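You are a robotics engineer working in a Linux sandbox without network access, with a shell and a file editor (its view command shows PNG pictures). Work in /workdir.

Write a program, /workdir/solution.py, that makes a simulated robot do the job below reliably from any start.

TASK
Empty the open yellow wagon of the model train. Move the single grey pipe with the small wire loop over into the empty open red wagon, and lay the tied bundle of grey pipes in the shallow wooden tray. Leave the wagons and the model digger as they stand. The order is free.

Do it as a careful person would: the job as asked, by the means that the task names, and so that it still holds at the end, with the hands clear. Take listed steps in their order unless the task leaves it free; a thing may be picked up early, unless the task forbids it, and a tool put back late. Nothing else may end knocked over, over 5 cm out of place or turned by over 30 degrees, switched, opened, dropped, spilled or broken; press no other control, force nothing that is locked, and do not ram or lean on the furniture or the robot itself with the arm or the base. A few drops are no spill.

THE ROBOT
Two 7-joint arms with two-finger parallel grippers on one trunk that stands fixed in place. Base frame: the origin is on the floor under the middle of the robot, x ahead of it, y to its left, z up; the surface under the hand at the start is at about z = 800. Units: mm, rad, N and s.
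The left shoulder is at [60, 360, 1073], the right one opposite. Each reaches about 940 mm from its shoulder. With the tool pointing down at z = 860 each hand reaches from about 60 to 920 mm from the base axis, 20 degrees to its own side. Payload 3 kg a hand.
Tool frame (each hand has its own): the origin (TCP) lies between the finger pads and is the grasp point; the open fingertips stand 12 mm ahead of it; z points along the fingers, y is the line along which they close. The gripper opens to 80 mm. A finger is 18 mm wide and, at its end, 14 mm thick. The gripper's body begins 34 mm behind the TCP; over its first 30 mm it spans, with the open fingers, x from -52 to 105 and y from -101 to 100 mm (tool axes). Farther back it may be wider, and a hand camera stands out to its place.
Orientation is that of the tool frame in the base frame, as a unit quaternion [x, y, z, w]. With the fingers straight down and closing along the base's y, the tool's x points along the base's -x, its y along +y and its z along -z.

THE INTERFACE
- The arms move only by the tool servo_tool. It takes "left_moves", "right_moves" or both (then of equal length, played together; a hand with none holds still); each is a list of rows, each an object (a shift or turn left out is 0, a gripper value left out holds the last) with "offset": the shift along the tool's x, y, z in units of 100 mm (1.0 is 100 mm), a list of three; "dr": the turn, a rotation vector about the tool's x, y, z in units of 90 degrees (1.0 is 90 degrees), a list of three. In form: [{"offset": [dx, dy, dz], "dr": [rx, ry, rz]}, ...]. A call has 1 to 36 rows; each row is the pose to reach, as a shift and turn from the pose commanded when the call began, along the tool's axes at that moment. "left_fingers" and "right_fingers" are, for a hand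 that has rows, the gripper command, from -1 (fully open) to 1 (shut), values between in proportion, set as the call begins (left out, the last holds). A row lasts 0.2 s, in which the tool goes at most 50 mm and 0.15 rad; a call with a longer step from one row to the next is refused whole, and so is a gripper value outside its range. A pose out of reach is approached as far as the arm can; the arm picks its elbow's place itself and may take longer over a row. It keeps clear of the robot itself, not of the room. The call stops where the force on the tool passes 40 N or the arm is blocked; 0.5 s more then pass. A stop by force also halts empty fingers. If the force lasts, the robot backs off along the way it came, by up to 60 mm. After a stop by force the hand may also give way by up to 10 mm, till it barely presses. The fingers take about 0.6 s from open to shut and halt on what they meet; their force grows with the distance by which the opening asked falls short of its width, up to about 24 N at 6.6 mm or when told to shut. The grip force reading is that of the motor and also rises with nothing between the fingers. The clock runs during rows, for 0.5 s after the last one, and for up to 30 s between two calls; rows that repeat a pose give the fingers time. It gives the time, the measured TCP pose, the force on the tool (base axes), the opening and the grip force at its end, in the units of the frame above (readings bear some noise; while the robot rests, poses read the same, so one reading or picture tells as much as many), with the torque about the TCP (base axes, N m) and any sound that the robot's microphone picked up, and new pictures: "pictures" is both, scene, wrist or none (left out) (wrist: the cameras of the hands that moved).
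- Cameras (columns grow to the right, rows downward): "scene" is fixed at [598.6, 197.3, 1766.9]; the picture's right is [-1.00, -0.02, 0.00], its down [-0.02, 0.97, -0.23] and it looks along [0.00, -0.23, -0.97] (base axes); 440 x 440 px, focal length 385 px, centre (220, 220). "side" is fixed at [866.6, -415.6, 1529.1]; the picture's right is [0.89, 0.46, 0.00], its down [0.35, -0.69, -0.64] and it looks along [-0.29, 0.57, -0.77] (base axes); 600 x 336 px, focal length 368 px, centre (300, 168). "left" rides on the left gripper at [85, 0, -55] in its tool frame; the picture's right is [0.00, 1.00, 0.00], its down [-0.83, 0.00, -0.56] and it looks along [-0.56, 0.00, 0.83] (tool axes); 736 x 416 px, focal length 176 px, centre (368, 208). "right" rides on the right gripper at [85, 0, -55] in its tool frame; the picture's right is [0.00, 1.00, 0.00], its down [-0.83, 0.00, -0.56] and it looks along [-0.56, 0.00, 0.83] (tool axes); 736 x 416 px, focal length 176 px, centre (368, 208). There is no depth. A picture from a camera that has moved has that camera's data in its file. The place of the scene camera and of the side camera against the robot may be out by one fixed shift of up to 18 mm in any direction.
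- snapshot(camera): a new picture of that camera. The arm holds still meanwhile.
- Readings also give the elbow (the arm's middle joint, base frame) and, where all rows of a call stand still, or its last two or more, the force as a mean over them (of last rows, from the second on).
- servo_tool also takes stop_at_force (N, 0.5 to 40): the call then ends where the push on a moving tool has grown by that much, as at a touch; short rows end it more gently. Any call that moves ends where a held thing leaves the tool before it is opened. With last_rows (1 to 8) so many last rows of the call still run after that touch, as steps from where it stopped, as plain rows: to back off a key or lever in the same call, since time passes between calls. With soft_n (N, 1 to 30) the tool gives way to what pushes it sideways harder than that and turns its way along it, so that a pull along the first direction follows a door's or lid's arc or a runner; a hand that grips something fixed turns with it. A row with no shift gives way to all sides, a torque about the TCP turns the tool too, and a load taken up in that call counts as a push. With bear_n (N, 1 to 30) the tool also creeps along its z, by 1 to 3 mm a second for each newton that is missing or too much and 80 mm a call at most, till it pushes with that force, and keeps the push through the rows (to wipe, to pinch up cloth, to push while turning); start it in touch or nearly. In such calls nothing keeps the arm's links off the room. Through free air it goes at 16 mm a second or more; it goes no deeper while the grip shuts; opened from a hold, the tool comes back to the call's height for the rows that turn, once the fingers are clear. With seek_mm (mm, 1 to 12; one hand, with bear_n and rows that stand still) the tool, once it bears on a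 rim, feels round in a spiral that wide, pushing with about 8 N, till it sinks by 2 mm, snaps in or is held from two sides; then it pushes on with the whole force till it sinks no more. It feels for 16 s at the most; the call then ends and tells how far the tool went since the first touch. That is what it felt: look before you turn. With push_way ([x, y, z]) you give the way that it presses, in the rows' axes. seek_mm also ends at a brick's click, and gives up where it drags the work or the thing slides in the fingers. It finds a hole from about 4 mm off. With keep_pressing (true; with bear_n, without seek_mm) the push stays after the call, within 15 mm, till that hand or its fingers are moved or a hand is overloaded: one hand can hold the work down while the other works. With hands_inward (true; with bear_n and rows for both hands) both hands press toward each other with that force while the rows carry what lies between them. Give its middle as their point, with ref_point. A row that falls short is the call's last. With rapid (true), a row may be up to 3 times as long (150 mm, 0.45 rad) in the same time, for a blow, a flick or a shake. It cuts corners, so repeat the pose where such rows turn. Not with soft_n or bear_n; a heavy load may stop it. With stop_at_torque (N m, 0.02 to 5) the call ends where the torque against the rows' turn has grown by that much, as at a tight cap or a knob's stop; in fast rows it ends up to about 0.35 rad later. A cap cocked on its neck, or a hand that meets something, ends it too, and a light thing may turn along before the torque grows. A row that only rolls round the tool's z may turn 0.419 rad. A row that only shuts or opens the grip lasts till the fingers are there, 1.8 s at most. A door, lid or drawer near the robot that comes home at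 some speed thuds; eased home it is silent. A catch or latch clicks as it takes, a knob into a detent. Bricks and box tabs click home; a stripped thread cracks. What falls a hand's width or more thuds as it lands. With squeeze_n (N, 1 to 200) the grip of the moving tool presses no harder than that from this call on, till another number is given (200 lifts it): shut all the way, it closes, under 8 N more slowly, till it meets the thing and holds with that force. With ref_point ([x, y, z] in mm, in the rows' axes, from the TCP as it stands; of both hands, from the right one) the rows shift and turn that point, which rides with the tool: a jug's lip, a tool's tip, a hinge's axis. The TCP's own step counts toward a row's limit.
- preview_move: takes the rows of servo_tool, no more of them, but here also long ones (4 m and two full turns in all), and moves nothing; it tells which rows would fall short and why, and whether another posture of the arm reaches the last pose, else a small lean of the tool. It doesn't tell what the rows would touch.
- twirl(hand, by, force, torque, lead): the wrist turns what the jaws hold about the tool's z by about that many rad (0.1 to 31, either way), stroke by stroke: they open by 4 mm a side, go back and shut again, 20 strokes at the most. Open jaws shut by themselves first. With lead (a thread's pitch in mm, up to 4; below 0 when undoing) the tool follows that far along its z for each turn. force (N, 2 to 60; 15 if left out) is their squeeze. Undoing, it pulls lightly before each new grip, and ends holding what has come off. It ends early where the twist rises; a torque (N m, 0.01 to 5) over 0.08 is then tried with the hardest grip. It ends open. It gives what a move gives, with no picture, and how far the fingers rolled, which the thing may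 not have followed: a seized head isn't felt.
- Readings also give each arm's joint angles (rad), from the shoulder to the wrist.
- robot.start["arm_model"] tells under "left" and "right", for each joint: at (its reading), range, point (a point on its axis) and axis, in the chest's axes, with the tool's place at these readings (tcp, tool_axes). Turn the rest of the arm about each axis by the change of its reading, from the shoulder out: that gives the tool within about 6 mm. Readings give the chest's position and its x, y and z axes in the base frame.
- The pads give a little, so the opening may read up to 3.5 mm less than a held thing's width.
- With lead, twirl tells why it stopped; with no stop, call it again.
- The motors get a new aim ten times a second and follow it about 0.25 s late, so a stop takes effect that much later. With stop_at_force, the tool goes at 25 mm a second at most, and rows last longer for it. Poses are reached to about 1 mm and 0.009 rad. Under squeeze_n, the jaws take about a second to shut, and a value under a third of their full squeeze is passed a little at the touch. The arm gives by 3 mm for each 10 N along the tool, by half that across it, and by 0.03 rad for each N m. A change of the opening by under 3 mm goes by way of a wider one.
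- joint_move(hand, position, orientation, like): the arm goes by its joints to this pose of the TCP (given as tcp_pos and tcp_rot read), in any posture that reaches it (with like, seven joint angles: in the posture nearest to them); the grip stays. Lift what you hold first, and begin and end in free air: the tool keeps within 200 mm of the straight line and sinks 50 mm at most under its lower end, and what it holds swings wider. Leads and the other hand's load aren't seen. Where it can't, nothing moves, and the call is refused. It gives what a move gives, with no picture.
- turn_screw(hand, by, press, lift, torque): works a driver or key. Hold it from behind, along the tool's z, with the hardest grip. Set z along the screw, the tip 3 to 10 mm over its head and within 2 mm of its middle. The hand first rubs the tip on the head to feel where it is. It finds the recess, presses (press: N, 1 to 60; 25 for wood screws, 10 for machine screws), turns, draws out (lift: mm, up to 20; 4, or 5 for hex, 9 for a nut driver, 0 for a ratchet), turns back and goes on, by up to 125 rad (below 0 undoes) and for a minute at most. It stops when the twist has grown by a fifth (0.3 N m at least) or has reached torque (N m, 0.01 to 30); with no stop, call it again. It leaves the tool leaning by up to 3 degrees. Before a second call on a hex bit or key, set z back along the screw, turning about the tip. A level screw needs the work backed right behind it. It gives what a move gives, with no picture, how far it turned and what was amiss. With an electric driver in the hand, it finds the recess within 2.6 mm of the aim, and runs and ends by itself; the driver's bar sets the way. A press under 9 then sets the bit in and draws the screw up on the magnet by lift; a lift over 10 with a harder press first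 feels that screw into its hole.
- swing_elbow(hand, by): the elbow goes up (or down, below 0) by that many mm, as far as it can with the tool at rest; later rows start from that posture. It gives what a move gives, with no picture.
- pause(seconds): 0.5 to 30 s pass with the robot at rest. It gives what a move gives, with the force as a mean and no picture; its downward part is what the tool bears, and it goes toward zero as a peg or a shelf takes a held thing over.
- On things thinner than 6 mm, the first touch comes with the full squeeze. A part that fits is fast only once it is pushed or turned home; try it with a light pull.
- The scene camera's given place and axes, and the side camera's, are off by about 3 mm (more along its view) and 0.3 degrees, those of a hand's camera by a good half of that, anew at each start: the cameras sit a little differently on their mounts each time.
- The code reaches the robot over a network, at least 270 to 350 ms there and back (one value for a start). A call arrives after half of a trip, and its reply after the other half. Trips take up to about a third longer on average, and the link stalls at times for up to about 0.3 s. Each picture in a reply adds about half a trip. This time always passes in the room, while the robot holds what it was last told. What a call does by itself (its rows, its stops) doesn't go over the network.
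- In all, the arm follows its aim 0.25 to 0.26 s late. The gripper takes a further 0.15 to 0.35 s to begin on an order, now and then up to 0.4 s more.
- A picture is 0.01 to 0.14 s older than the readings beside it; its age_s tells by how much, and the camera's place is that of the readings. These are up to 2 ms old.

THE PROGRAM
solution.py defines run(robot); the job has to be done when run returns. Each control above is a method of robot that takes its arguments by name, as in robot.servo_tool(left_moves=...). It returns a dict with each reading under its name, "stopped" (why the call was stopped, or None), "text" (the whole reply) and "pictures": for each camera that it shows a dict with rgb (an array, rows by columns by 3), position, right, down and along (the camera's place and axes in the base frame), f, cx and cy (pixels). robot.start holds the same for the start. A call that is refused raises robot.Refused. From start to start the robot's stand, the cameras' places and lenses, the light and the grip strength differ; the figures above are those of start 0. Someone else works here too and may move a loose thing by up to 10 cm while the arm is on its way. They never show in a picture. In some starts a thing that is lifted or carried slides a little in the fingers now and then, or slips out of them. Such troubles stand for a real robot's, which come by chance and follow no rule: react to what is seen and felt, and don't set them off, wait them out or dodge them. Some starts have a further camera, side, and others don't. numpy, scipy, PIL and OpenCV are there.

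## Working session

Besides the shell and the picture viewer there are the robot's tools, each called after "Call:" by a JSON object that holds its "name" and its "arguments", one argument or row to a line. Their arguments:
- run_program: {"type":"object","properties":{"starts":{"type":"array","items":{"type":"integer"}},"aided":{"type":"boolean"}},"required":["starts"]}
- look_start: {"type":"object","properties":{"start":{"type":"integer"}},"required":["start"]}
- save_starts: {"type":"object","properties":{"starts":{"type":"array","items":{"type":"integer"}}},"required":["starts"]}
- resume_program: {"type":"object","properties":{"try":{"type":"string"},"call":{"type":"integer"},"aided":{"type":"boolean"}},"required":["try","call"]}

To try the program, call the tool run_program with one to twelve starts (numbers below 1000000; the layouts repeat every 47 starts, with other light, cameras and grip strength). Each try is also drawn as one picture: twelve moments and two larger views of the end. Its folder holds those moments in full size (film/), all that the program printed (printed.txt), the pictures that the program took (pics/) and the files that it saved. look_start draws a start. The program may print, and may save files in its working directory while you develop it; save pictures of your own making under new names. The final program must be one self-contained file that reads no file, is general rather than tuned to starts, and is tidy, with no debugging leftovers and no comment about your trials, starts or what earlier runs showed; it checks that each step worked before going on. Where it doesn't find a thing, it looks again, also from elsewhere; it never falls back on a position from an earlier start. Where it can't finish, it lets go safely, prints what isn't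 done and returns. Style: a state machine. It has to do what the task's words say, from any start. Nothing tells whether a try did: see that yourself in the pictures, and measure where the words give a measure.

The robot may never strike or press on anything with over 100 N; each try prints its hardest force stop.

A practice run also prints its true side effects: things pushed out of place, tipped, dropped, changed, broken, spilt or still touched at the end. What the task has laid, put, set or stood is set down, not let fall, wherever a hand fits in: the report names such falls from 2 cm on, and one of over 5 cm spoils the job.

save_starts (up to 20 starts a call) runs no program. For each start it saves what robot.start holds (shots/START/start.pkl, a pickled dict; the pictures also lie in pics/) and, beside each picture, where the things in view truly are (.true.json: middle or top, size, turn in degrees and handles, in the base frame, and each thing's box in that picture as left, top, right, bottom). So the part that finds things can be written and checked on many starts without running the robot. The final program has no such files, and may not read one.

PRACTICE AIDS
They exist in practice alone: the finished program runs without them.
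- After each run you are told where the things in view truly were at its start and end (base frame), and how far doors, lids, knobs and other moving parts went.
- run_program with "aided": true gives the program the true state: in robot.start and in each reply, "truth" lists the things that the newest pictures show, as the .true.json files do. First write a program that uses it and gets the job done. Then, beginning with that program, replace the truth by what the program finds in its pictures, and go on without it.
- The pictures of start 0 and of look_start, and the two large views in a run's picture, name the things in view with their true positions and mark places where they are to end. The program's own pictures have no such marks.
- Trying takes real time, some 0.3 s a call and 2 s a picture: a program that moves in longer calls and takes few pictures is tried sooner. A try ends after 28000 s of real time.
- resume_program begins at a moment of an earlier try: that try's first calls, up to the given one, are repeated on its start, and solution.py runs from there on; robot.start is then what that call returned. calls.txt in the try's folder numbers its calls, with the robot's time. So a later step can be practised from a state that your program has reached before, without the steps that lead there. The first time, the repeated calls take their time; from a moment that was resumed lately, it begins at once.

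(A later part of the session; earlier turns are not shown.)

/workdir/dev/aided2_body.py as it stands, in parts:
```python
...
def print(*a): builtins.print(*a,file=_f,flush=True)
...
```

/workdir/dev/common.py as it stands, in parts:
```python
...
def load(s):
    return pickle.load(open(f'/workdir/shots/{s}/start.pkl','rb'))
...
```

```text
truly, at the start (base frame, mm): pipe with the small wire loop middle [663.0, 195.0, 871.0], turned -90.0 degrees; red wagon bed top [644.0, -126.0, 852.0], turned -90.0 degrees; tied bundle of pipes middle [627.0, 183.0, 872.0], turned -90.0 degrees; pipe tray top [400.0, -150.0, 803.0], turned -90.0 degrees; bucket link middle [670.0, -110.0, 1012.0], turned to 0.0 degrees (shut 0.0, open 80.0); lifting hook middle [658.0, -107.0, 983.0], turned to -0.0 degrees (shut 0.0, open 70.0); bucket rocker middle [682.0, -113.0, 1019.0], turned to -0.0 degrees (shut 0.0, open 80.0); servo push rod middle [700.0, -132.0, 1043.0], turned to 0.0 degrees (shut 0.0, open 80.0); digger coupler middle [677.0, -111.0, 996.0], turned to -0.0 degrees (shut 0.0, open 22.0); brown digger bucket middle [681.0, -113.0, 969.0], turned -117.0 degrees; servo horn middle [721.0, -136.0, 1061.0], turned to -0.0 degrees (shut 0.0, open 80.0); digger stick middle [721.0, -123.0, 1053.0], turned to -0.0 degrees (shut 0.0, open 28.0); stick push rod middle [756.0, -130.0, 1073.0], turned to 0.0 degrees (shut 0.0, open 80.0); digger boom middle [767.0, -134.0, 991.0], turned to 20.0 degrees (shut 0.0, open 24.0); red wagon middle [644.0, -125.0, 840.0], turned -90.0 degrees; red wagon coupling loop middle [644.0, -271.0, 833.0], turned to -0.0 degrees (shut 0.0, open 50.0)
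truly, at the end (base frame, mm): pipe with the small wire loop middle [627.0, -267.0, 869.0], turned -90.0 degrees; red wagon bed top [644.0, -541.0, 852.0], turned -90.0 degrees; tied bundle of pipes middle [401.0, -150.0, 824.0], turned -90.0 degrees; pipe tray top [400.0, -150.0, 803.0], turned -90.0 degrees; bucket link middle [695.0, -234.0, 1011.0], turned to -1.2 degrees (shut 0.0, open 80.0); bucket rocker middle [704.0, -226.0, 1018.0], turned to 2.6 degrees (shut 0.0, open 80.0); digger coupler middle [700.0, -230.0, 995.0], turned to 4.1 degrees (shut 0.0, open 22.0); brown digger bucket middle [702.0, -228.0, 968.0], turned -61.0 degrees; pipe tray middle [400.0, -150.0, 810.0], turned -90.0 degrees; servo push rod middle [730.0, -222.0, 1042.0], turned to -2.7 degrees (shut 0.0, open 80.0); digger stick middle [733.0, -200.0, 1052.0], turned to -1.6 degrees (shut 0.0, open 28.0); yellow wagon middle [644.0, -258.0, 840.0], turned -90.0 degrees; digger boom middle [767.0, -168.0, 991.0], turned to 20.0 degrees (shut 0.0, open 24.0); yellow wagon first wheelset middle [644.0, -373.0, 823.0], turned to 1845.1 degrees (shut 0.0, open 360.0); red wagon middle [644.0, -540.0, 840.0], turned -90.0 degrees; red wagon fourth wheelset middle [644.0, -427.0, 823.0], turned to 1753.7 degrees (shut 0.0, open 360.0)
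truly, parts that move: bucket link turns from 0 (shut) to 80 (open) degrees: 0 at the start, -1.2 to 0 on the way, -1.2 at the end; lifting hook turns from 0 (shut) to 70 (open) degrees: -0 at the start, -0 to -0 on the way, -0 at the end; bucket rocker turns from 0 (shut) to 80 (open) degrees: -0 at the start, -0 to 2.6 on the way, 2.6 at the end; servo push rod turns from 0 (shut) to 80 (open) degrees: 0 at the start, -2.7 to 0 on the way, -2.7 at the end; digger coupler turns from 0 (shut) to 22 (open) degrees: -0 at the start, -0 to 4.1 on the way, 4.1 at the end; servo horn turns from 0 (shut) to 80 (open) degrees: -0 at the start, -0 to -0 on the way, -0 at the end; digger stick turns from 0 (shut) to 28 (open) degrees: -0 at the start, -1.6 to -0 on the way, -1.6 at the end; stick push rod turns from 0 (shut) to 80 (open) degrees: 0 at the start, 0 to 0 on the way, 0 at the end

start 7: the program ran to its end; ended at 38 s after 18 calls; force stops 0; side effects: none; picture: runs/006_start7/film.png
truly, at the start (base frame, mm): pipe with the small wire loop middle [763.0, 195.0, 871.0], turned -90.0 degrees; red wagon bed top [744.0, -126.0, 852.0], turned -90.0 degrees; tied bundle of pipes middle [727.0, 183.0, 872.0], turned -90.0 degrees; pipe tray top [500.0, -150.0, 803.0], turned -90.0 degrees; servo push rod middle [800.0, -132.0, 1043.0], turned to 0.0 degrees (shut 0.0, open 80.0); bucket link middle [770.0, -110.0, 1012.0], turned to 0.0 degrees (shut 0.0, open 80.0); bucket rocker middle [782.0, -113.0, 1019.0], turned to -0.0 degrees (shut 0.0, open 80.0); lifting hook middle [758.0, -107.0, 983.0], turned to -0.0 degrees (shut 0.0, open 70.0); digger coupler middle [777.0, -111.0, 996.0], turned to -0.0 degrees (shut 0.0, open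 22.0); yellow wagon fourth wheelset middle [744.0, 291.0, 823.0], turned to -0.0 degrees (shut 0.0, open 360.0); digger stick middle [821.0, -123.0, 1053.0], turned to -0.0 degrees (shut 0.0, open 28.0); yellow wagon third wheelset middle [744.0, 239.0, 823.0], turned to -0.0 degrees (shut 0.0, open 360.0); brown digger bucket middle [781.0, -113.0, 969.0], turned -117.0 degrees; yellow wagon middle [744.0, 178.0, 840.0], turned -90.0 degrees; red wagon coupling loop middle [744.0, -272.0, 833.0], turned to -0.0 degrees (shut 0.0, open 50.0); red wagon first wheelset middle [744.0, -241.0, 823.0], turned to 0.0 degrees (shut 0.0, open 360.0)
truly, at the end (base frame, mm): pipe with the small wire loop middle [763.0, 195.0, 871.0], turned -89.0 degrees; red wagon bed top [744.0, -126.0, 852.0], turned -90.0 degrees; tied bundle of pipes middle [543.0, 184.0, 816.0], turned -90.0 degrees; pipe tray top [500.0, -150.0, 803.0], turned -90.0 degrees; yellow wagon middle [744.0, 178.0, 840.0], turned -90.0 degrees; yellow wagon third wheelset middle [744.0, 239.0, 823.0], turned to 0.2 degrees (shut 0.0, open 360.0); yellow wagon second wheelset middle [744.0, 115.0, 823.0], turned to 0.2 degrees (shut 0.0, open 360.0); yellow wagon fourth wheelset middle [744.0, 291.0, 823.0], turned to 0.2 degrees (shut 0.0, open 360.0); yellow wagon first wheelset middle [744.0, 62.0, 823.0], turned to 0.2 degrees (shut 0.0, open 360.0); red wagon fourth wheelset middle [744.0, -12.0, 823.0], turned to 0.0 degrees (shut 0.0, open 360.0); model yard hut middle [841.0, 214.0, 875.0], turned -90.0 degrees; red wagon third wheelset middle [744.0, -64.0, 823.0], turned to 0.0 degrees (shut 0.0, open 360.0); pipe tray middle [500.0, -150.0, 810.0], turned -90.0 degrees; model goods shed middle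 [905.0, 149.0, 884.0], turned -90.0 degrees; brown digger bucket middle [781.0, -113.0, 969.0], turned -117.0 degrees; bucket link middle [770.0, -110.0, 1012.0], turned to 0.0 degrees (shut 0.0, open 80.0)
truly, parts that move: servo push rod turns from 0 (shut) to 80 (open) degrees: 0 at the start, 0 to 0 on the way, 0 at the end; bucket link turns from 0 (shut) to 80 (open) degrees: 0 at the start, 0 to 0 on the way, 0 at the end; bucket rocker turns from 0 (shut) to 80 (open) degrees: -0 at the start, -0 to -0 on the way, -0 at the end; lifting hook turns from 0 (shut) to 70 (open) degrees: -0 at the start, -0 to -0 on the way, -0 at the end; digger coupler turns from 0 (shut) to 22 (open) degrees: -0 at the start, -0 to -0 on the way, -0 at the end; yellow wagon fourth wheelset turns from 0 (shut) to 360 (open) degrees: -0 at the start, -0 to 0.2 on the way, 0.2 at the end; digger stick turns from 0 (shut) to 28 (open) degrees: -0 at the start, -0 to -0 on the way, -0 at the end; yellow wagon third wheelset turns from 0 (shut) to 360 (open) degrees: -0 at the start, -0 to 0.2 on the way, 0.2 at the end

start 8: the program ran to its end; ended at 68 s after 30 calls; force stops 0; side effects: looped pipe tipped; picture: runs/006_start8/film.png
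truly, at the start (base frame, mm): pipe with the small wire loop middle [663.0, 245.0, 871.0], turned -90.0 degrees; red wagon bed top [644.0, -76.0, 852.0], turned -90.0 degrees; tied bundle of pipes middle [627.0, 233.0, 872.0], turned -90.0 degrees; pipe tray top [400.0, -100.0, 803.0], turned -90.0 degrees; bucket link middle [670.0, -60.0, 1012.0], turned to 0.0 degrees (shut 0.0, open 80.0); servo push rod middle [700.0, -82.0, 1043.0], turned to 0.0 degrees (shut 0.0, open 80.0); bucket rocker middle [682.0, -63.0, 1019.0], turned to -0.0 degrees (shut 0.0, open 80.0); lifting hook middle [658.0, -57.0, 983.0], turned to -0.0 degrees (shut 0.0, open 70.0); digger coupler middle [677.0, -61.0, 996.0], turned to -0.0 degrees (shut 0.0, open 22.0); servo horn middle [721.0, -86.0, 1061.0], turned to -0.0 degrees (shut 0.0, open 80.0); digger stick middle [721.0, -73.0, 1053.0], turned to -0.0 degrees (shut 0.0, open 28.0); brown digger bucket middle [681.0, -63.0, 969.0], turned -117.0 degrees; model yard hut middle [741.0, 264.0, 875.0], turned -90.0 degrees; yellow wagon middle [644.0, 228.0, 840.0], turned -90.0 degrees; stick push rod middle [756.0, -80.0, 1073.0], turned to 0.0 degrees (shut 0.0, open 80.0); stick servo horn middle [754.0, -81.0, 1048.0], turned to -0.0 degrees (shut 0.0, open 80.0)
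truly, at the end (base frame, mm): pipe with the small wire loop middle [652.0, 224.0, 865.0], turned -89.0 degrees; red wagon bed top [644.0, -76.0, 852.0], turned -90.0 degrees; tied bundle of pipes middle [403.0, -99.0, 824.0], turned -89.0 degrees; pipe tray top [400.0, -100.0, 803.0], turned -90.0 degrees; model yard hut middle [741.0, 264.0, 875.0], turned -90.0 degrees; yellow wagon middle [644.0, 229.0, 840.0], turned -90.0 degrees; model goods shed middle [805.0, 199.0, 884.0], turned -90.0 degrees; yellow wagon first wheelset middle [643.0, 113.0, 823.0], turned to 1.2 degrees (shut 0.0, open 360.0); yellow wagon coupling loop middle [643.0, 82.0, 833.0], turned to -0.0 degrees (shut 0.0, open 50.0); red wagon fourth wheelset middle [644.0, 38.0, 823.0], turned to 0.0 degrees (shut 0.0, open 360.0); bucket link middle [670.0, -60.0, 1012.0], turned to 0.0 degrees (shut 0.0, open 80.0); digger coupler middle [677.0, -61.0, 996.0], turned to -0.0 degrees (shut 0.0, open 22.0); brown digger bucket middle [681.0, -63.0, 969.0], turned -117.0 degrees; bucket rocker middle [682.0, -63.0, 1019.0], turned to -0.0 degrees (shut 0.0, open 80.0); digger stick middle [721.0, -73.0, 1053.0], turned to -0.0 degrees (shut 0.0, open 28.0); servo push rod middle [700.0, -82.0, 1043.0], turned to 0.0 degrees (shut 0.0, open 80.0)
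truly, parts that move: bucket link turns from 0 (shut) to 80 (open) degrees: 0 at the start, 0 to 0 on the way, 0 at the end; servo push rod turns from 0 (shut) to 80 (open) degrees: 0 at the start, 0 to 0 on the way, 0 at the end; bucket rocker turns from 0 (shut) to 80 (open) degrees: -0 at the start, -0 to -0 on the way, -0 at the end; lifting hook turns from 0 (shut) to 70 (open) degrees: -0 at the start, -0 to -0 on the way, -0 at the end; digger coupler turns from 0 (shut) to 22 (open) degrees: -0 at the start, -0 to -0 on the way, -0 at the end; servo horn turns from 0 (shut) to 80 (open) degrees: -0 at the start, -0 to -0 on the way, -0 at the end; digger stick turns from 0 (shut) to 28 (open) degrees: -0 at the start, -0 to -0 on the way, -0 at the end; stick push rod turns from 0 (shut) to 80 (open) degrees: 0 at the start, 0 to 0 on the way, 0 at the end

start 10: the program ran to its end; ended at 70 s after 31 calls; force stops 0; side effects: none; picture: runs/006_start10/film.png
truly, at the start (base frame, mm): pipe with the small wire loop middle [713.0, 195.0, 871.0], turned -90.0 degrees; red wagon bed top [694.0, -126.0, 852.0], turned -90.0 degrees; tied bundle of pipes middle [677.0, 183.0, 872.0], turned -90.0 degrees; pipe tray top [450.0, -150.0, 803.0], turned -90.0 degrees; bucket link middle [720.0, -110.0, 1012.0], turned to 0.0 degrees (shut 0.0, open 80.0); servo push rod middle [750.0, -132.0, 1043.0], turned to 0.0 degrees (shut 0.0, open 80.0); bucket rocker middle [732.0, -113.0, 1019.0], turned to -0.0 degrees (shut 0.0, open 80.0); lifting hook middle [708.0, -107.0, 983.0], turned to -0.0 degrees (shut 0.0, open 70.0); digger coupler middle [727.0, -111.0, 996.0], turned to -0.0 degrees (shut 0.0, open 22.0); digger stick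 middle [771.0, -123.0, 1053.0], turned to -0.0 degrees (shut 0.0, open 28.0); brown digger bucket middle [731.0, -113.0, 969.0], turned -117.0 degrees; digger boom middle [817.0, -134.0, 991.0], turned to 20.0 degrees (shut 0.0, open 24.0); yellow wagon middle [694.0, 178.0, 840.0], turned -90.0 degrees; red wagon middle [694.0, -125.0, 840.0], turned -90.0 degrees; model yard hut middle [791.0, 214.0, 875.0], turned -90.0 degrees; red wagon first wheelset middle [694.0, -241.0, 823.0], turned to 0.0 degrees (shut 0.0, open 360.0)
truly, at the end (base frame, mm): pipe with the small wire loop middle [692.0, 96.0, 879.0], turned -90.0 degrees; red wagon bed top [694.0, -132.0, 852.0], turned -90.0 degrees; tied bundle of pipes middle [451.0, -149.0, 824.0], turned -90.0 degrees; pipe tray top [450.0, -150.0, 803.0], turned -90.0 degrees; yellow wagon middle [694.0, 178.0, 840.0], turned -90.0 degrees; yellow wagon first wheelset middle [694.0, 62.0, 823.0], turned to 0.6 degrees (shut 0.0, open 360.0); model goods shed middle [855.0, 149.0, 884.0], turned -90.0 degrees; model yard hut middle [791.0, 214.0, 875.0], turned -90.0 degrees; bucket link middle [720.0, -110.0, 1012.0], turned to 0.0 degrees (shut 0.0, open 80.0); digger coupler middle [727.0, -111.0, 996.0], turned to -0.0 degrees (shut 0.0, open 22.0); brown digger bucket middle [731.0, -113.0, 969.0], turned -117.0 degrees; bucket rocker middle [732.0, -113.0, 1019.0], turned to -0.0 degrees (shut 0.0, open 80.0); red wagon fourth wheelset middle [694.0, -18.0, 823.0], turned to 23.5 degrees (shut 0.0, open 360.0); yellow wagon third wheelset middle [694.0, 239.0, 823.0], turned to 0.6 degrees (shut 0.0, open 360.0); digger stick middle [771.0, -123.0, 1053.0], turned to -0.0 degrees (shut 0.0, open 28.0);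 servo push rod middle [750.0, -132.0, 1043.0], turned to 0.0 degrees (shut 0.0, open 80.0)
truly, parts that move: bucket link turns from 0 (shut) to 80 (open) degrees: 0 at the start, 0 to 0 on the way, 0 at the end; servo push rod turns from 0 (shut) to 80 (open) degrees: 0 at the start, 0 to 0 on the way, 0 at the end; bucket rocker turns from 0 (shut) to 80 (open) degrees: -0 at the start, -0 to -0 on the way, -0 at the end; lifting hook turns from 0 (shut) to 70 (open) degrees: -0 at the start, -0 to -0 on the way, -0 at the end; digger coupler turns from 0 (shut) to 22 (open) degrees: -0 at the start, -0 to -0 on the way, -0 at the end; digger stick turns from 0 (shut) to 28 (open) degrees: -0 at the start, -0 to -0 on the way, -0 at the end; digger boom turns from 0 (shut) to 24 (open) degrees: 20 at the start, 20 to 20 on the way, 20 at the end; red wagon first wheelset turns from 0 (shut) to 360 (open) degrees: 0 at the start, 0 to 0 on the way, 0 at the end

start 11: the program ran to its end; ended at 78 s after 33 calls; force stops 0; side effects: none; picture: runs/006_start11/film.png
truly, at the start (base frame, mm): pipe with the small wire loop middle [663.0, 195.0, 871.0], turned -90.0 degrees; red wagon bed top [644.0, -126.0, 852.0], turned -90.0 degrees; tied bundle of pipes middle [627.0, 183.0, 872.0], turned -90.0 degrees; pipe tray top [400.0, -150.0, 803.0], turned -90.0 degrees; servo push rod middle [700.0, -132.0, 1043.0], turned to 0.0 degrees (shut 0.0, open 80.0); bucket link middle [670.0, -110.0, 1012.0], turned to 0.0 degrees (shut 0.0, open 80.0); bucket rocker middle [682.0, -113.0, 1019.0], turned to -0.0 degrees (shut 0.0, open 80.0); servo horn middle [721.0, -136.0, 1061.0], turned to -0.0 degrees (shut 0.0, open 80.0);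 digger stick middle [721.0, -123.0, 1053.0], turned to -0.0 degrees (shut 0.0, open 28.0); digger coupler middle [677.0, -111.0, 996.0], turned to -0.0 degrees (shut 0.0, open 22.0); lifting hook middle [658.0, -107.0, 983.0], turned to -0.0 degrees (shut 0.0, open 70.0); brown digger bucket middle [681.0, -113.0, 969.0], turned -117.0 degrees; digger boom middle [767.0, -134.0, 991.0], turned to 20.0 degrees (shut 0.0, open 24.0); yellow wagon middle [644.0, 178.0, 840.0], turned -90.0 degrees; red wagon middle [644.0, -125.0, 840.0], turned -90.0 degrees; model yard hut middle [741.0, 214.0, 875.0], turned -90.0 degrees
truly, at the end (base frame, mm): pipe with the small wire loop middle [640.0, -119.0, 871.0], turned -90.0 degrees; red wagon bed top [644.0, -127.0, 852.0], turned -90.0 degrees; tied bundle of pipes middle [398.0, -150.0, 824.0], turned -90.0 degrees; pipe tray top [400.0, -150.0, 803.0], turned -90.0 degrees; lifting hook middle [658.0, -107.0, 983.0], turned to -0.0 degrees (shut 0.0, open 70.0); bucket link middle [670.0, -110.0, 1012.0], turned to 0.0 degrees (shut 0.0, open 80.0); digger coupler middle [677.0, -111.0, 996.0], turned to -0.0 degrees (shut 0.0, open 22.0); bucket rocker middle [682.0, -113.0, 1019.0], turned to -0.0 degrees (shut 0.0, open 80.0); brown digger bucket middle [681.0, -113.0, 969.0], turned -117.0 degrees; servo push rod middle [700.0, -132.0, 1043.0], turned to 0.0 degrees (shut 0.0, open 80.0); digger stick middle [721.0, -123.0, 1053.0], turned to -0.0 degrees (shut 0.0, open 28.0); yellow wagon coupling loop middle [644.0, 31.0, 833.0], turned to -0.0 degrees (shut 0.0, open 50.0); pipe tray middle [400.0, -150.0, 810.0], turned -90.0 degrees; red wagon middle [644.0, -125.0, 840.0], turned -90.0 degrees; yellow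 wagon first wheelset middle [644.0, 62.0, 823.0], turned to 0.6 degrees (shut 0.0, open 360.0); yellow wagon second wheelset middle [644.0, 115.0, 823.0], turned to 0.6 degrees (shut 0.0, open 360.0)
truly, parts that move: servo push rod turns from 0 (shut) to 80 (open) degrees: 0 at the start, 0 to 0 on the way, 0 at the end; bucket link turns from 0 (shut) to 80 (open) degrees: 0 at the start, 0 to 0 on the way, 0 at the end; bucket rocker turns from 0 (shut) to 80 (open) degrees: -0 at the start, -0 to -0 on the way, -0 at the end; servo horn turns from 0 (shut) to 80 (open) degrees: -0 at the start, -0 to -0 on the way, -0 at the end; digger stick turns from 0 (shut) to 28 (open) degrees: -0 at the start, -0 to -0 on the way, -0 at the end; digger coupler turns from 0 (shut) to 22 (open) degrees: -0 at the start, -0 to -0 on the way, -0 at the end; lifting hook turns from 0 (shut) to 70 (open) degrees: -0 at the start, -0 to -0 on the way, -0 at the end; digger boom turns from 0 (shut) to 24 (open) degrees: 20 at the start, 20 to 20 on the way, 20 at the end

start 13: the program ran to its end; ended at 98 s after 43 calls; force stops 0; side effects: none; picture: runs/006_start13/film.png
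truly, at the start (base frame, mm): pipe with the small wire loop middle [763.0, 195.0, 871.0], turned -90.0 degrees; red wagon bed top [744.0, -126.0, 852.0], turned -90.0 degrees; tied bundle of pipes middle [727.0, 183.0, 872.0], turned -90.0 degrees; pipe tray top [500.0, -150.0, 803.0], turned -90.0 degrees; bucket link middle [770.0, -110.0, 1012.0], turned to 0.0 degrees (shut 0.0, open 80.0); lifting hook middle [758.0, -107.0, 983.0], turned to -0.0 degrees (shut 0.0, open 70.0); bucket rocker middle [782.0, -113.0, 1019.0], turned to -0.0 degrees (shut 0.0, open 80.0); digger coupler middle [777.0, -111.0, 996.0], turned to -0.0 degrees (shut 0.0, open 22.0); servo push rod middle [800.0, -132.0, 1043.0], turned to 0.0 degrees (shut 0.0, open 80.0); brown digger bucket middle [781.0, -113.0, 969.0], turned -117.0 degrees; digger stick middle [821.0, -123.0, 1053.0], turned to -0.0 degrees (shut 0.0, open 28.0); stick servo horn middle [854.0, -131.0, 1048.0], turned to -0.0 degrees (shut 0.0, open 80.0); stick push rod middle [856.0, -130.0, 1073.0], turned to 0.0 degrees (shut 0.0, open 80.0); digger boom middle [867.0, -134.0, 991.0], turned to 20.0 degrees (shut 0.0, open 24.0); red wagon middle [744.0, -125.0, 840.0], turned -90.0 degrees; yellow wagon middle [744.0, 178.0, 840.0], turned -90.0 degrees
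truly, at the end (base frame, mm): pipe with the small wire loop middle [737.0, -115.0, 871.0], turned -90.0 degrees; red wagon bed top [744.0, -127.0, 852.0], turned -90.0 degrees; tied bundle of pipes middle [500.0, -150.0, 824.0], turned -90.0 degrees; pipe tray top [500.0, -150.0, 803.0], turned -90.0 degrees; lifting hook middle [758.0, -107.0, 983.0], turned to -0.0 degrees (shut 0.0, open 70.0); bucket link middle [770.0, -110.0, 1012.0], turned to 0.0 degrees (shut 0.0, open 80.0); digger coupler middle [777.0, -111.0, 996.0], turned to -0.0 degrees (shut 0.0, open 22.0); bucket rocker middle [782.0, -113.0, 1019.0], turned to -0.0 degrees (shut 0.0, open 80.0); brown digger bucket middle [781.0, -113.0, 969.0], turned -117.0 degrees; servo push rod middle [800.0, -132.0, 1043.0], turned to 0.0 degrees (shut 0.0, open 80.0); digger stick middle [821.0, -123.0, 1053.0], turned to -0.0 degrees (shut 0.0, open 28.0); yellow wagon coupling loop middle [744.0, 31.0, 833.0], turned to -0.0 degrees (shut 0.0, open 50.0); pipe tray middle [500.0, -150.0, 810.0], turned -90.0 degrees; red wagon middle [744.0, -126.0, 840.0], turned -90.0 degrees; yellow wagon first wheelset middle [744.0, 62.0, 823.0], turned to 3.3 degrees (shut 0.0, open 360.0); stick servo horn middle [854.0, -131.0, 1048.0], turned to -0.0 degrees (shut 0.0, open 80.0)
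truly, parts that move: bucket link turns from 0 (shut) to 80 (open) degrees: 0 at the start, 0 to 0 on the way, 0 at the end; lifting hook turns from 0 (shut) to 70 (open) degrees: -0 at the start, -0 to -0 on the way, -0 at the end; bucket rocker turns from 0 (shut) to 80 (open) degrees: -0 at the start, -0 to -0 on the way, -0 at the end; digger coupler turns from 0 (shut) to 22 (open) degrees: -0 at the start, -0 to -0 on the way, -0 at the end; servo push rod turns from 0 (shut) to 80 (open) degrees: 0 at the start, 0 to 0 on the way, 0 at the end; digger stick turns from 0 (shut) to 28 (open) degrees: -0 at the start, -0 to -0 on the way, -0 at the end; stick servo horn turns from 0 (shut) to 80 (open) degrees: -0 at the start, -0 to -0 on the way, -0 at the end; stick push rod turns from 0 (shut) to 80 (open) degrees: 0 at the start, 0 to 0 on the way, 0 at the end

start 14: the program ran to its end; ended at 38 s after 18 calls; force stops 0; side effects: none; picture: runs/006_start14/film.png
truly, at the start (base frame, mm): pipe with the small wire loop middle [663.0, 245.0, 871.0], turned -90.0 degrees; red wagon bed top [644.0, -76.0, 852.0], turned -90.0 degrees; tied bundle of pipes middle [627.0, 233.0, 872.0], turned -90.0 degrees; pipe tray top [400.0, -100.0, 803.0], turned -90.0 degrees; servo push rod middle [700.0, -82.0, 1043.0], turned to 0.0 degrees (shut 0.0, open 80.0); bucket rocker middle [682.0, -63.0, 1019.0], turned to -0.0 degrees (shut 0.0, open 80.0); bucket link middle [670.0, -60.0, 1012.0], turned to 0.0 degrees (shut 0.0, open 80.0); digger coupler middle [677.0, -61.0, 996.0], turned to -0.0 degrees (shut 0.0, open 22.0); digger stick middle [721.0, -73.0, 1053.0], turned to -0.0 degrees (shut 0.0, open 28.0); lifting hook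 middle [658.0, -57.0, 983.0], turned to -0.0 degrees (shut 0.0, open 70.0); brown digger bucket middle [681.0, -63.0, 969.0], turned -117.0 degrees; digger boom middle [767.0, -84.0, 991.0], turned to 20.0 degrees (shut 0.0, open 24.0); red wagon coupling loop middle [644.0, -221.0, 833.0], turned to -0.0 degrees (shut 0.0, open 50.0); red wagon first wheelset middle [644.0, -191.0, 823.0], turned to 0.0 degrees (shut 0.0, open 360.0); red wagon middle [644.0, -75.0, 840.0], turned -90.0 degrees; yellow wagon middle [644.0, 228.0, 840.0], turned -90.0 degrees
truly, at the end (base frame, mm): pipe with the small wire loop middle [663.0, 245.0, 871.0], turned -90.0 degrees; red wagon bed top [644.0, -76.0, 852.0], turned -90.0 degrees; tied bundle of pipes middle [564.0, 237.0, 820.0], turned -92.0 degrees; pipe tray top [400.0, -100.0, 803.0], turned -90.0 degrees; yellow wagon middle [644.0, 228.0, 840.0], turned -90.0 degrees; yellow wagon first wheelset middle [645.0, 113.0, 823.0], turned to -1.3 degrees (shut 0.0, open 360.0); model yard hut middle [741.0, 264.0, 875.0], turned -90.0 degrees; yellow wagon coupling loop middle [645.0, 82.0, 833.0], turned to -0.0 degrees (shut 0.0, open 50.0); model goods shed middle [805.0, 199.0, 884.0], turned -90.0 degrees; brown digger bucket middle [681.0, -63.0, 969.0], turned -117.0 degrees; bucket link middle [670.0, -60.0, 1012.0], turned to 0.0 degrees (shut 0.0, open 80.0); digger coupler middle [677.0, -61.0, 996.0], turned to -0.0 degrees (shut 0.0, open 22.0); bucket rocker middle [682.0, -63.0, 1019.0], turned to -0.0 degrees (shut 0.0, open 80.0); red wagon middle [644.0, -75.0, 840.0], turned -90.0 degrees; servo push rod middle [700.0, -82.0, 1043.0], turned to 0.0 degrees (shut 0.0, open 80.0); digger stick middle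 [721.0, -73.0, 1053.0], turned to -0.0 degrees (shut 0.0, open 28.0)
truly, parts that move: servo push rod turns from 0 (shut) to 80 (open) degrees: 0 at the start, 0 to 0 on the way, 0 at the end; bucket rocker turns from 0 (shut) to 80 (open) degrees: -0 at the start, -0 to -0 on the way, -0 at the end; bucket link turns from 0 (shut) to 80 (open) degrees: 0 at the start, 0 to 0 on the way, 0 at the end; digger coupler turns from 0 (shut) to 22 (open) degrees: -0 at the start, -0 to -0 on the way, -0 at the end; digger stick turns from 0 (shut) to 28 (open) degrees: -0 at the start, -0 to -0 on the way, -0 at the end; lifting hook turns from 0 (shut) to 70 (open) degrees: -0 at the start, -0 to -0 on the way, -0 at the end; digger boom turns from 0 (shut) to 24 (open) degrees: 20 at the start, 20 to 20 on the way, 20 at the end; red wagon coupling loop turns from 0 (shut) to 50 (open) degrees: -0 at the start, -0 to -0 on the way, -0 at the end

start 15: the program ran to its end; ended at 75 s after 33 calls; force stops 0; side effects: none; picture: runs/006_start15/film.png
truly, at the start (base frame, mm): pipe with the small wire loop middle [713.0, 245.0, 871.0], turned -90.0 degrees; red wagon bed top [694.0, -76.0, 852.0], turned -90.0 degrees; tied bundle of pipes middle [677.0, 233.0, 872.0], turned -90.0 degrees; pipe tray top [450.0, -100.0, 803.0], turned -90.0 degrees; lifting hook middle [708.0, -57.0, 983.0], turned to -0.0 degrees (shut 0.0, open 70.0); bucket link middle [720.0, -60.0, 1012.0], turned to 0.0 degrees (shut 0.0, open 80.0); bucket rocker middle [732.0, -63.0, 1019.0], turned to -0.0 degrees (shut 0.0, open 80.0); digger coupler middle [727.0, -61.0, 996.0], turned to -0.0 degrees (shut 0.0, open 22.0); brown digger bucket middle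 [731.0, -63.0, 969.0], turned -117.0 degrees; servo push rod middle [750.0, -82.0, 1043.0], turned to 0.0 degrees (shut 0.0, open 80.0); servo horn middle [771.0, -86.0, 1061.0], turned to -0.0 degrees (shut 0.0, open 80.0); digger stick middle [771.0, -73.0, 1053.0], turned to -0.0 degrees (shut 0.0, open 28.0); yellow wagon middle [694.0, 228.0, 840.0], turned -90.0 degrees; red wagon middle [694.0, -75.0, 840.0], turned -90.0 degrees; stick servo horn middle [804.0, -81.0, 1048.0], turned to -0.0 degrees (shut 0.0, open 80.0); pipe tray middle [450.0, -100.0, 810.0], turned -90.0 degrees
truly, at the end (base frame, mm): pipe with the small wire loop middle [686.0, -66.0, 871.0], turned -90.0 degrees; red wagon bed top [694.0, -75.0, 852.0], turned -90.0 degrees; tied bundle of pipes middle [451.0, -99.0, 824.0], turned -90.0 degrees; pipe tray top [450.0, -100.0, 803.0], turned -90.0 degrees; lifting hook middle [708.0, -57.0, 983.0], turned to -0.0 degrees (shut 0.0, open 70.0); bucket link middle [720.0, -60.0, 1012.0], turned to 0.0 degrees (shut 0.0, open 80.0); digger coupler middle [727.0, -61.0, 996.0], turned to -0.0 degrees (shut 0.0, open 22.0); bucket rocker middle [732.0, -63.0, 1019.0], turned to -0.0 degrees (shut 0.0, open 80.0); brown digger bucket middle [731.0, -63.0, 969.0], turned -117.0 degrees; servo push rod middle [750.0, -82.0, 1043.0], turned to 0.0 degrees (shut 0.0, open 80.0); digger stick middle [771.0, -73.0, 1053.0], turned to -0.0 degrees (shut 0.0, open 28.0); yellow wagon coupling loop middle [694.0, 81.0, 833.0], turned to -0.0 degrees (shut 0.0, open 50.0); pipe tray middle [450.0, -100.0, 810.0], turned -90.0 degrees; red wagon middle [694.0, -74.0, 840.0], turned -90.0 degrees; yellow wagon first wheelset middle [694.0, 112.0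, 823.0], turned to 0.1 degrees (shut 0.0, open 360.0); stick servo horn middle [804.0, -81.0, 1048.0], turned to -0.0 degrees (shut 0.0, open 80.0)
truly, parts that move: lifting hook turns from 0 (shut) to 70 (open) degrees: -0 at the start, -0 to -0 on the way, -0 at the end; bucket link turns from 0 (shut) to 80 (open) degrees: 0 at the start, 0 to 0 on the way, 0 at the end; bucket rocker turns from 0 (shut) to 80 (open) degrees: -0 at the start, -0 to -0 on the way, -0 at the end; digger coupler turns from 0 (shut) to 22 (open) degrees: -0 at the start, -0 to -0 on the way, -0 at the end; servo push rod turns from 0 (shut) to 80 (open) degrees: 0 at the start, 0 to 0 on the way, 0 at the end; servo horn turns from 0 (shut) to 80 (open) degrees: -0 at the start, -0 to -0 on the way, -0 at the end; digger stick turns from 0 (shut) to 28 (open) degrees: -0 at the start, -0 to -0 on the way, -0 at the end; stick servo horn turns from 0 (shut) to 80 (open) degrees: -0 at the start, -0 to -0 on the way, -0 at the end

start 16: the program ran to its end; ended at 66 s after 30 calls; force stops 0; side effects: none; picture: runs/006_start16/film.png
truly, at the start (base frame, mm): pipe with the small wire loop middle [713.0, 195.0, 871.0], turned -90.0 degrees; red wagon bed top [694.0, -126.0, 852.0], turned -90.0 degrees; tied bundle of pipes middle [677.0, 183.0, 872.0], turned -90.0 degrees; pipe tray top [450.0, -150.0, 803.0], turned -90.0 degrees; bucket link middle [720.0, -110.0, 1012.0], turned to 0.0 degrees (shut 0.0, open 80.0); lifting hook middle [708.0, -107.0, 983.0], turned to -0.0 degrees (shut 0.0, open 70.0); bucket rocker middle [732.0, -113.0, 1019.0], turned to -0.0 degrees (shut 0.0, open 80.0); digger coupler middle [727.0, -111.0, 996.0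], turned to -0.0 degrees (shut 0.0, open 22.0); servo push rod middle [750.0, -132.0, 1043.0], turned to 0.0 degrees (shut 0.0, open 80.0); brown digger bucket middle [731.0, -113.0, 969.0], turned -117.0 degrees; digger stick middle [771.0, -123.0, 1053.0], turned to -0.0 degrees (shut 0.0, open 28.0); yellow wagon middle [694.0, 178.0, 840.0], turned -90.0 degrees; red wagon middle [694.0, -125.0, 840.0], turned -90.0 degrees; red wagon coupling loop middle [694.0, -272.0, 833.0], turned to -0.0 degrees (shut 0.0, open 50.0); red wagon first wheelset middle [694.0, -241.0, 823.0], turned to 0.0 degrees (shut 0.0, open 360.0); pipe tray middle [450.0, -150.0, 810.0], turned -90.0 degrees
truly, at the end (base frame, mm): pipe with the small wire loop middle [694.0, 181.0, 869.0], turned -94.0 degrees; red wagon bed top [694.0, -126.0, 852.0], turned -90.0 degrees; tied bundle of pipes middle [446.0, -151.0, 824.0], turned -90.0 degrees; pipe tray top [450.0, -150.0, 803.0], turned -90.0 degrees; model yard hut middle [791.0, 214.0, 875.0], turned -90.0 degrees; yellow wagon middle [694.0, 176.0, 840.0], turned -90.0 degrees; model goods shed middle [855.0, 149.0, 884.0], turned -90.0 degrees; yellow wagon first wheelset middle [694.0, 61.0, 823.0], turned to 1.9 degrees (shut 0.0, open 360.0); yellow wagon coupling loop middle [694.0, 30.0, 833.0], turned to -0.0 degrees (shut 0.0, open 50.0); red wagon fourth wheelset middle [694.0, -12.0, 823.0], turned to 0.0 degrees (shut 0.0, open 360.0); bucket link middle [720.0, -110.0, 1012.0], turned to 0.0 degrees (shut 0.0, open 80.0); digger coupler middle [727.0, -111.0, 996.0], turned to -0.0 degrees (shut 0.0, open 22.0); brown digger bucket middle [731.0, -113.0, 969.0], turned -117.0 degrees; bucket rocker middle [732.0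, -113.0, 1019.0], turned to -0.0 degrees (shut 0.0, open 80.0); digger stick middle [771.0, -123.0, 1053.0], turned to -0.0 degrees (shut 0.0, open 28.0); servo push rod middle [750.0, -132.0, 1043.0], turned to 0.0 degrees (shut 0.0, open 80.0)
truly, parts that move: bucket link turns from 0 (shut) to 80 (open) degrees: 0 at the start, 0 to 0 on the way, 0 at the end; lifting hook turns from 0 (shut) to 70 (open) degrees: -0 at the start, -0 to -0 on the way, -0 at the end; bucket rocker turns from 0 (shut) to 80 (open) degrees: -0 at the start, -0 to -0 on the way, -0 at the end; digger coupler turns from 0 (shut) to 22 (open) degrees: -0 at the start, -0 to -0 on the way, -0 at the end; servo push rod turns from 0 (shut) to 80 (open) degrees: 0 at the start, 0 to 0 on the way, 0 at the end; digger stick turns from 0 (shut) to 28 (open) degrees: -0 at the start, -0 to -0 on the way, -0 at the end; red wagon coupling loop turns from 0 (shut) to 50 (open) degrees: -0 at the start, -0 to -0 on the way, -0 at the end; red wagon first wheelset turns from 0 (shut) to 360 (open) degrees: 0 at the start, 0 to 0 on the way, 0 at the end
```

```bash
cd /workdir; cat > dev/ev.py <<'E'
import sys,pickle,numpy as np
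for run in sys.argv[1:]:
    print('==',run)
    L=pickle.load(open(run+'/log.pkl','rb'))
    for r in L:
        if r['tag'][0] not in 'BP' or r['tag'] in('BA','BB','PB','Bafter','Bopen','BC','PC'): continue
        n='tied bundle of pipes' if r['tag'][0]=='B' else 'pipe with the small wire loop'
        t=[t for t in r['truth'] if t['name']==n]
        print(f"{r['time']:5.1f} {r['tag']:8s}",np.round(r['left_tcp_pos']).astype(int),r['left_opening'],(np.round(np.array(t[0]['centre'])-r['left_tcp_pos']).astype(int),t[0]['yaw'],t[0]['tilt'],t[0]['foot_top_z']) if t else '-',(r['stopped'] or '')[28:52])
E
python3 dev/ev.py runs/006_start{5,8,10,13,16} | sed 's/array//' | grep -v -E "B(grip|lift|carry|over|down).* (19|20)\.[0-9] .*, [01], " ; python3 dev/ev.py runs/006_start{7,14}| sed 's/array//'
```

```text
== runs/006_start5
 45.8 PA       [ 621  194 1004] 79.5 (([  42,    0, -133]), -90.0, 0, [851.0, 891.0]) 
 54.9 Pnudged  [645 266 878] 30.1 (([ 12, -72,  -7]), -85.0, 0, [851.0, 891.0]) 
 58.6 Pgrip    [649 267 868] 19.9 (([  0, -73,   4]), -90.0, 0, [852.0, 892.0]) 
 60.7 Plift    [648 266 894] 19.6 (([  0, -72, -10]), -90.0, 5, [856.0, 912.0]) 
 63.5 Pcarry   [637  76 897] 19.6 (([ -1, -73, -10]), -90.0, 5, [860.0, 915.0]) 
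 67.6 Pover    [ 636 -194  890] 19.6 (([  0, -73,  -8]), -90.0, 4, [855.0, 909.0]) 
 69.6 Pdown    [ 636 -194  877] 18.6 (([ -3, -73,  -6]), -90.0, 19, [849.0, 893.0]) : the force on the tool 
 73.9 Pafter   [ 638 -124  966] 29.4 (([ -11, -143,  -97]), -90.0, 36, [846.0, 892.0]) 
== runs/006_start8
 46.0 PA       [620 244 997] 79.8 (([  41,    1, -126]), -90.0, 0, [851.0, 891.0]) 
 54.6 Pnudged  [660 316 885] 30.5 (([-28, -92, -14]), -90.0, 1, [851.0, 891.0]) : the force on the tool 
 57.8 Pgrip    [660 316 884] 0.0 (([ -8, -92, -19]), -89.0, 72, [847.0, 883.0]) 
 59.9 Plift    [660 316 913] 0.0 (([ -8, -92, -48]), -89.0, 72, [847.0, 883.0]) 
 62.1 Pslip    [ 659  317 1000] 0.0 (([  -7,  -93, -135]), -89.0, 72, [847.0, 883.0]) 
 66.1 PA       [ 606  226 1001] 80.0 (([  46,   -2, -136]), -89.0, 72, [847.0, 883.0]) 
== runs/006_start10
 45.5 PA       [667 196 999] 79.8 (([  43,    0, -128]), -90.0, 0, [851.0, 891.0]) 
 53.9 Pnudged  [696 268 878] 30.2 (([ 10, -73,  -8]), -87.0, 0, [851.0, 891.0]) 
 57.4 Pgrip    [699 266 868] 19.7 (([  0, -71,   3]), -90.0, 0, [851.0, 891.0]) 
 59.4 Plift    [699 266 897] 19.7 (([  0, -71,   2]), -90.0, 0, [880.0, 919.0]) 
 62.4 Pcarry   [685  74 895] 0.0 (([  7,  22, -16]), -90.0, 4, [851.0, 906.0]) : the held thing left th
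 64.6 Pslip    [ 685   74 1001] 0.0 (([   7,   22, -122]), -90.0, 4, [851.0, 906.0]) 
 68.2 PA       [647  96 998] 79.9 (([  45,    0, -118]), -90.0, 4, [851.0, 906.0]) 
== runs/006_start13
 47.2 PA       [720 195 999] 80.0 (([  43,    0, -128]), -89.0, 0, [851.0, 891.0]) 
 55.4 Pnudged  [760 267 885] 29.8 (([-27, -89, -14]), -92.0, 0, [851.0, 891.0]) : the force on the tool 
 58.8 Pgrip    [760 267 885] 0.2 (([-13, -89, -14]), -92.0, 1, [851.0, 891.0]) 
 60.9 Plift    [761 268 912] 0.2 (([-14, -90, -41]), -93.0, 0, [851.0, 891.0]) 
 63.1 Pslip    [ 759  268 1001] 0.2 (([ -12,  -90, -130]), -93.0, 0, [851.0, 891.0]) 
 67.3 PA       [ 703  179 1001] 80.1 (([  44,   -1, -130]), -93.0, 0, [851.0, 891.0]) 
 76.1 Pnudged  [746 250 878] 30.3 (([  0, -72,  -8]), -92.0, 0, [851.0, 891.0]) 
 79.7 Pgrip    [749 250 867] 20.1 (([  0, -72,   4]), -90.0, 0, [852.0, 891.0]) 
 81.8 Plift    [749 251 897] 20.1 (([  0, -71,   4]), -90.0, 0, [882.0, 921.0]) 
 84.7 Pcarry   [735  75 897] 20.1 (([  0, -71,   4]), -90.0, 0, [881.0, 921.0]) 
 87.1 Pover    [737 -46 887] 20.1 (([ -1, -72,   4]), -90.0, 0, [872.0, 911.0]) 
 89.5 Pdown    [737 -44 867] 20.1 (([  0, -72,   4]), -90.0, 0, [851.0, 891.0]) : the force on the tool 
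 93.8 Pafter   [737  26 958] 30.2 (([   0, -141,  -87]), -90.0, 0, [851.0, 891.0]) 
== runs/006_start16
 44.8 PA       [672 198 999] 79.9 (([  41,   -3, -128]), -90.0, 0, [851.0, 891.0]) 
 53.0 Pnudged  [711 268 885] 30.4 (([-29, -85, -14]), -94.0, 2, [851.0, 891.0]) : the force on the tool 
 56.2 Pgrip    [712 267 885] 0.2 (([-17, -86, -16]), -94.0, 38, [846.0, 892.0]) 
 58.2 Plift    [712 268 912] 0.2 (([-18, -88, -43]), -94.0, 36, [846.0, 892.0]) 
 60.5 Pslip    [ 711  269 1004] 0.2 (([ -17,  -88, -134]), -94.0, 36, [846.0, 892.0]) 
 64.2 PA       [650 181 998] 79.8 (([  44,    0, -129]), -94.0, 36, [846.0, 892.0]) 
== runs/006_start7
 24.7 Bgrip    [727 183 888] 20.0 (([  0,   0, -16]), -90.0, 0, [851.0, 892.0]) 
 26.7 Blift    [727 183 916] 20.0 (([  0,   1, -16]), -90.0, 0, [880.0, 921.0]) 
 29.5 Bcarry   [584 120 908] 0.0 (([-40,  64, -92]), -90.0, 125, [783.0, 849.0]) ): the held thing left t
 31.7 Bslip    [583 120 998] 79.9 (([ -40,   64, -182]), -90.0, 125, [783.0, 849.0]) 
== runs/006_start14
 25.7 Bgrip    [627 234 888] 20.0 (([  0,   0, -16]), -90.0, 0, [851.0, 892.0]) 
 27.7 Blift    [627 232 916] 20.0 (([  0,   1, -16]), -90.0, 0, [879.0, 920.0]) 
 30.5 Bcarry   [501 196 910] 0.1 (([ 63,  41, -90]), -92.0, 0, [800.0, 841.0]) : the held thing left th
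 32.7 Bslip    [ 501  198 1000] 80.3 (([  63,   39, -180]), -92.0, 0, [800.0, 841.0]) 
```

```bash
cd /workdir; for s in 8 13 16; do echo == $s; sed 's/ q \[.*//; s/ T \[[^]]*\]//; s/with the small wire loop//; s/want \[[^]]*\]//' runs/006_start$s/out.txt | awk '$1=="left"{t=$3} t>43 && t<56' | cut -c1-135; done; python3 - <<'E'
import pickle
for s in (7,14,10):
    L=pickle.load(open(f'runs/006_start{s}/log.pkl','rb'))
    for r in L:
        if r['stopped'] and 'left the' in r['stopped']: print(r['stopped'], [l for l in r['text'].split('\n') if 'sound' in l], [k for k in r if 'sound' in k])
E
python3 - <<'E'
import pickle,numpy as np
from PIL import Image
ims=[]
for s,tag in ((5,'Pgrip'),(5,'Plift'),(5,'Pcarry'),(2,'Pcarry'),(2,'Pover'),(2,'Bover')):
    L=pickle.load(open(f'runs/006_start{s}/log.pkl','rb'))
    ims.append([r for r in L if r['tag']==tag][0]['pictures']['left']['rgb'][:370,130:606])
Image.fromarray(np.vstack([np.hstack(ims[:3]),np.hstack(ims[3:])])).save('dev/m0.png')
E
```

```text
== 8
left t 46.0 pos [620.2, 244.0, 997.4]  F [-0.3, 0.3, -0.5] open 79.8 0.1 stop None
left t 47.6 pos [687.0, 246.7, 1001.0]  F [-0.6, 0.1, -0.2] open 79.8 0.1 stop None
left t 49.9 pos [659.9, 296.2, 919.9]  F [-0.6, -0.2, 0.1] open 30.5 0.0 stop None
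   TRUTH pipe  [633.0, 223.0, 871.0] -90.0 0 [851.0, 891.0] rel [-27. -73. -49.]
left t 51.6 pos [660.0, 316.9, 895.5]  F [-0.9, -0.4, 0.4] open 30.5 0.1 stop None
left t 53.2 pos [660.7, 316.1, 884.8]  F [0.3, 1.0, 0.9] open 30.5 0.1 stop stopped in row 2 (left hand): the force on the tool changed
left t 54.6 pos [660.3, 316.0, 884.9]  F [0.1, 0.0, -0.1] open 30.5 0.2 stop stopped in row 1 (left hand): the force on the tool change
== 13
left t 43.1 pos [498.6, -119.6, 979.9]  F [0.2, 0.3, 0.0] open 29.8 0.0 stop None
left t 47.2 pos [720.3, 195.3, 998.8]  F [0.1, -0.9, 0.5] open 80.0 0.1 stop None
left t 48.8 pos [785.9, 193.9, 1001.3]  F [-0.2, -0.3, 0.4] open 80.0 0.0 stop None
left t 50.7 pos [761.7, 246.2, 919.0]  F [0.4, -0.2, 0.8] open 29.7 0.0 stop None
   TRUTH pipe  [738.0, 179.0, 871.0] -93.0 0 [851.0, 891.0] rel [-24. -67. -48.]
left t 52.3 pos [762.6, 267.9, 895.4]  F [0.2, 0.1, -1.2] open 29.7 0.1 stop None
left t 54.0 pos [763.6, 267.6, 885.0]  F [0.3, -1.0, 0.9] open 29.7 0.1 stop stopped in row 1 (left hand): the force on the tool change
left t 55.4 pos [759.8, 266.9, 885.0]  F [0.2, -0.2, 1.9] open 29.8 0.2 stop stopped in row 1 (left hand): the force on the tool change
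   TRUTH pipe  [733.0, 178.0, 871.0] -92.0 0 [851.0, 891.0] rel [-27. -89. -14.]
== 16
left t 44.8 pos [672.0, 197.9, 999.3]  F [-0.2, -0.2, -0.1] open 79.9 0.0 stop None
left t 46.6 pos [735.0, 194.4, 1003.1]  F [0.0, 0.2, 0.2] open 79.9 0.0 stop None
left t 48.4 pos [712.6, 245.8, 917.5]  F [0.7, 0.9, 0.1] open 30.3 0.0 stop None
   TRUTH pipe  [685.0, 183.0, 871.0] -94.0 0 [851.0, 891.0] rel [-28. -63. -46.]
left t 50.0 pos [714.1, 269.1, 894.2]  F [-0.9, -0.1, 0.4] open 30.3 0.1 stop None
left t 51.6 pos [713.3, 267.2, 885.4]  F [0.3, -0.6, -0.8] open 30.3 0.0 stop stopped in row 2 (left hand): the force on the tool chang
left t 53.0 pos [711.4, 267.8, 885.0]  F [-1.0, -0.7, 2.7] open 30.4 0.7 stop stopped in row 1 (left hand): the force on the tool chang
   TRUTH pipe  [682.0, 183.0, 871.0] -94.0 2 [851.0, 891.0] rel [-29. -85. -14.]
left t 54.4 pos [711.7, 268.1, 885.1]  F [0.2, 0.3, 2.2] open 29.9 0.1 stop stopped in row 1 (left hand): the force on the tool changed
stopped in row 10 (left hand): the held thing left the tool; the commanded pose is now the measured one [] []
stopped in row 9 (left hand): the held thing left the tool; the commanded pose is now the measured one [] []
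stopped in row 9 (left hand): the held thing left the tool; the commanded pose is now the measured one [] []
```

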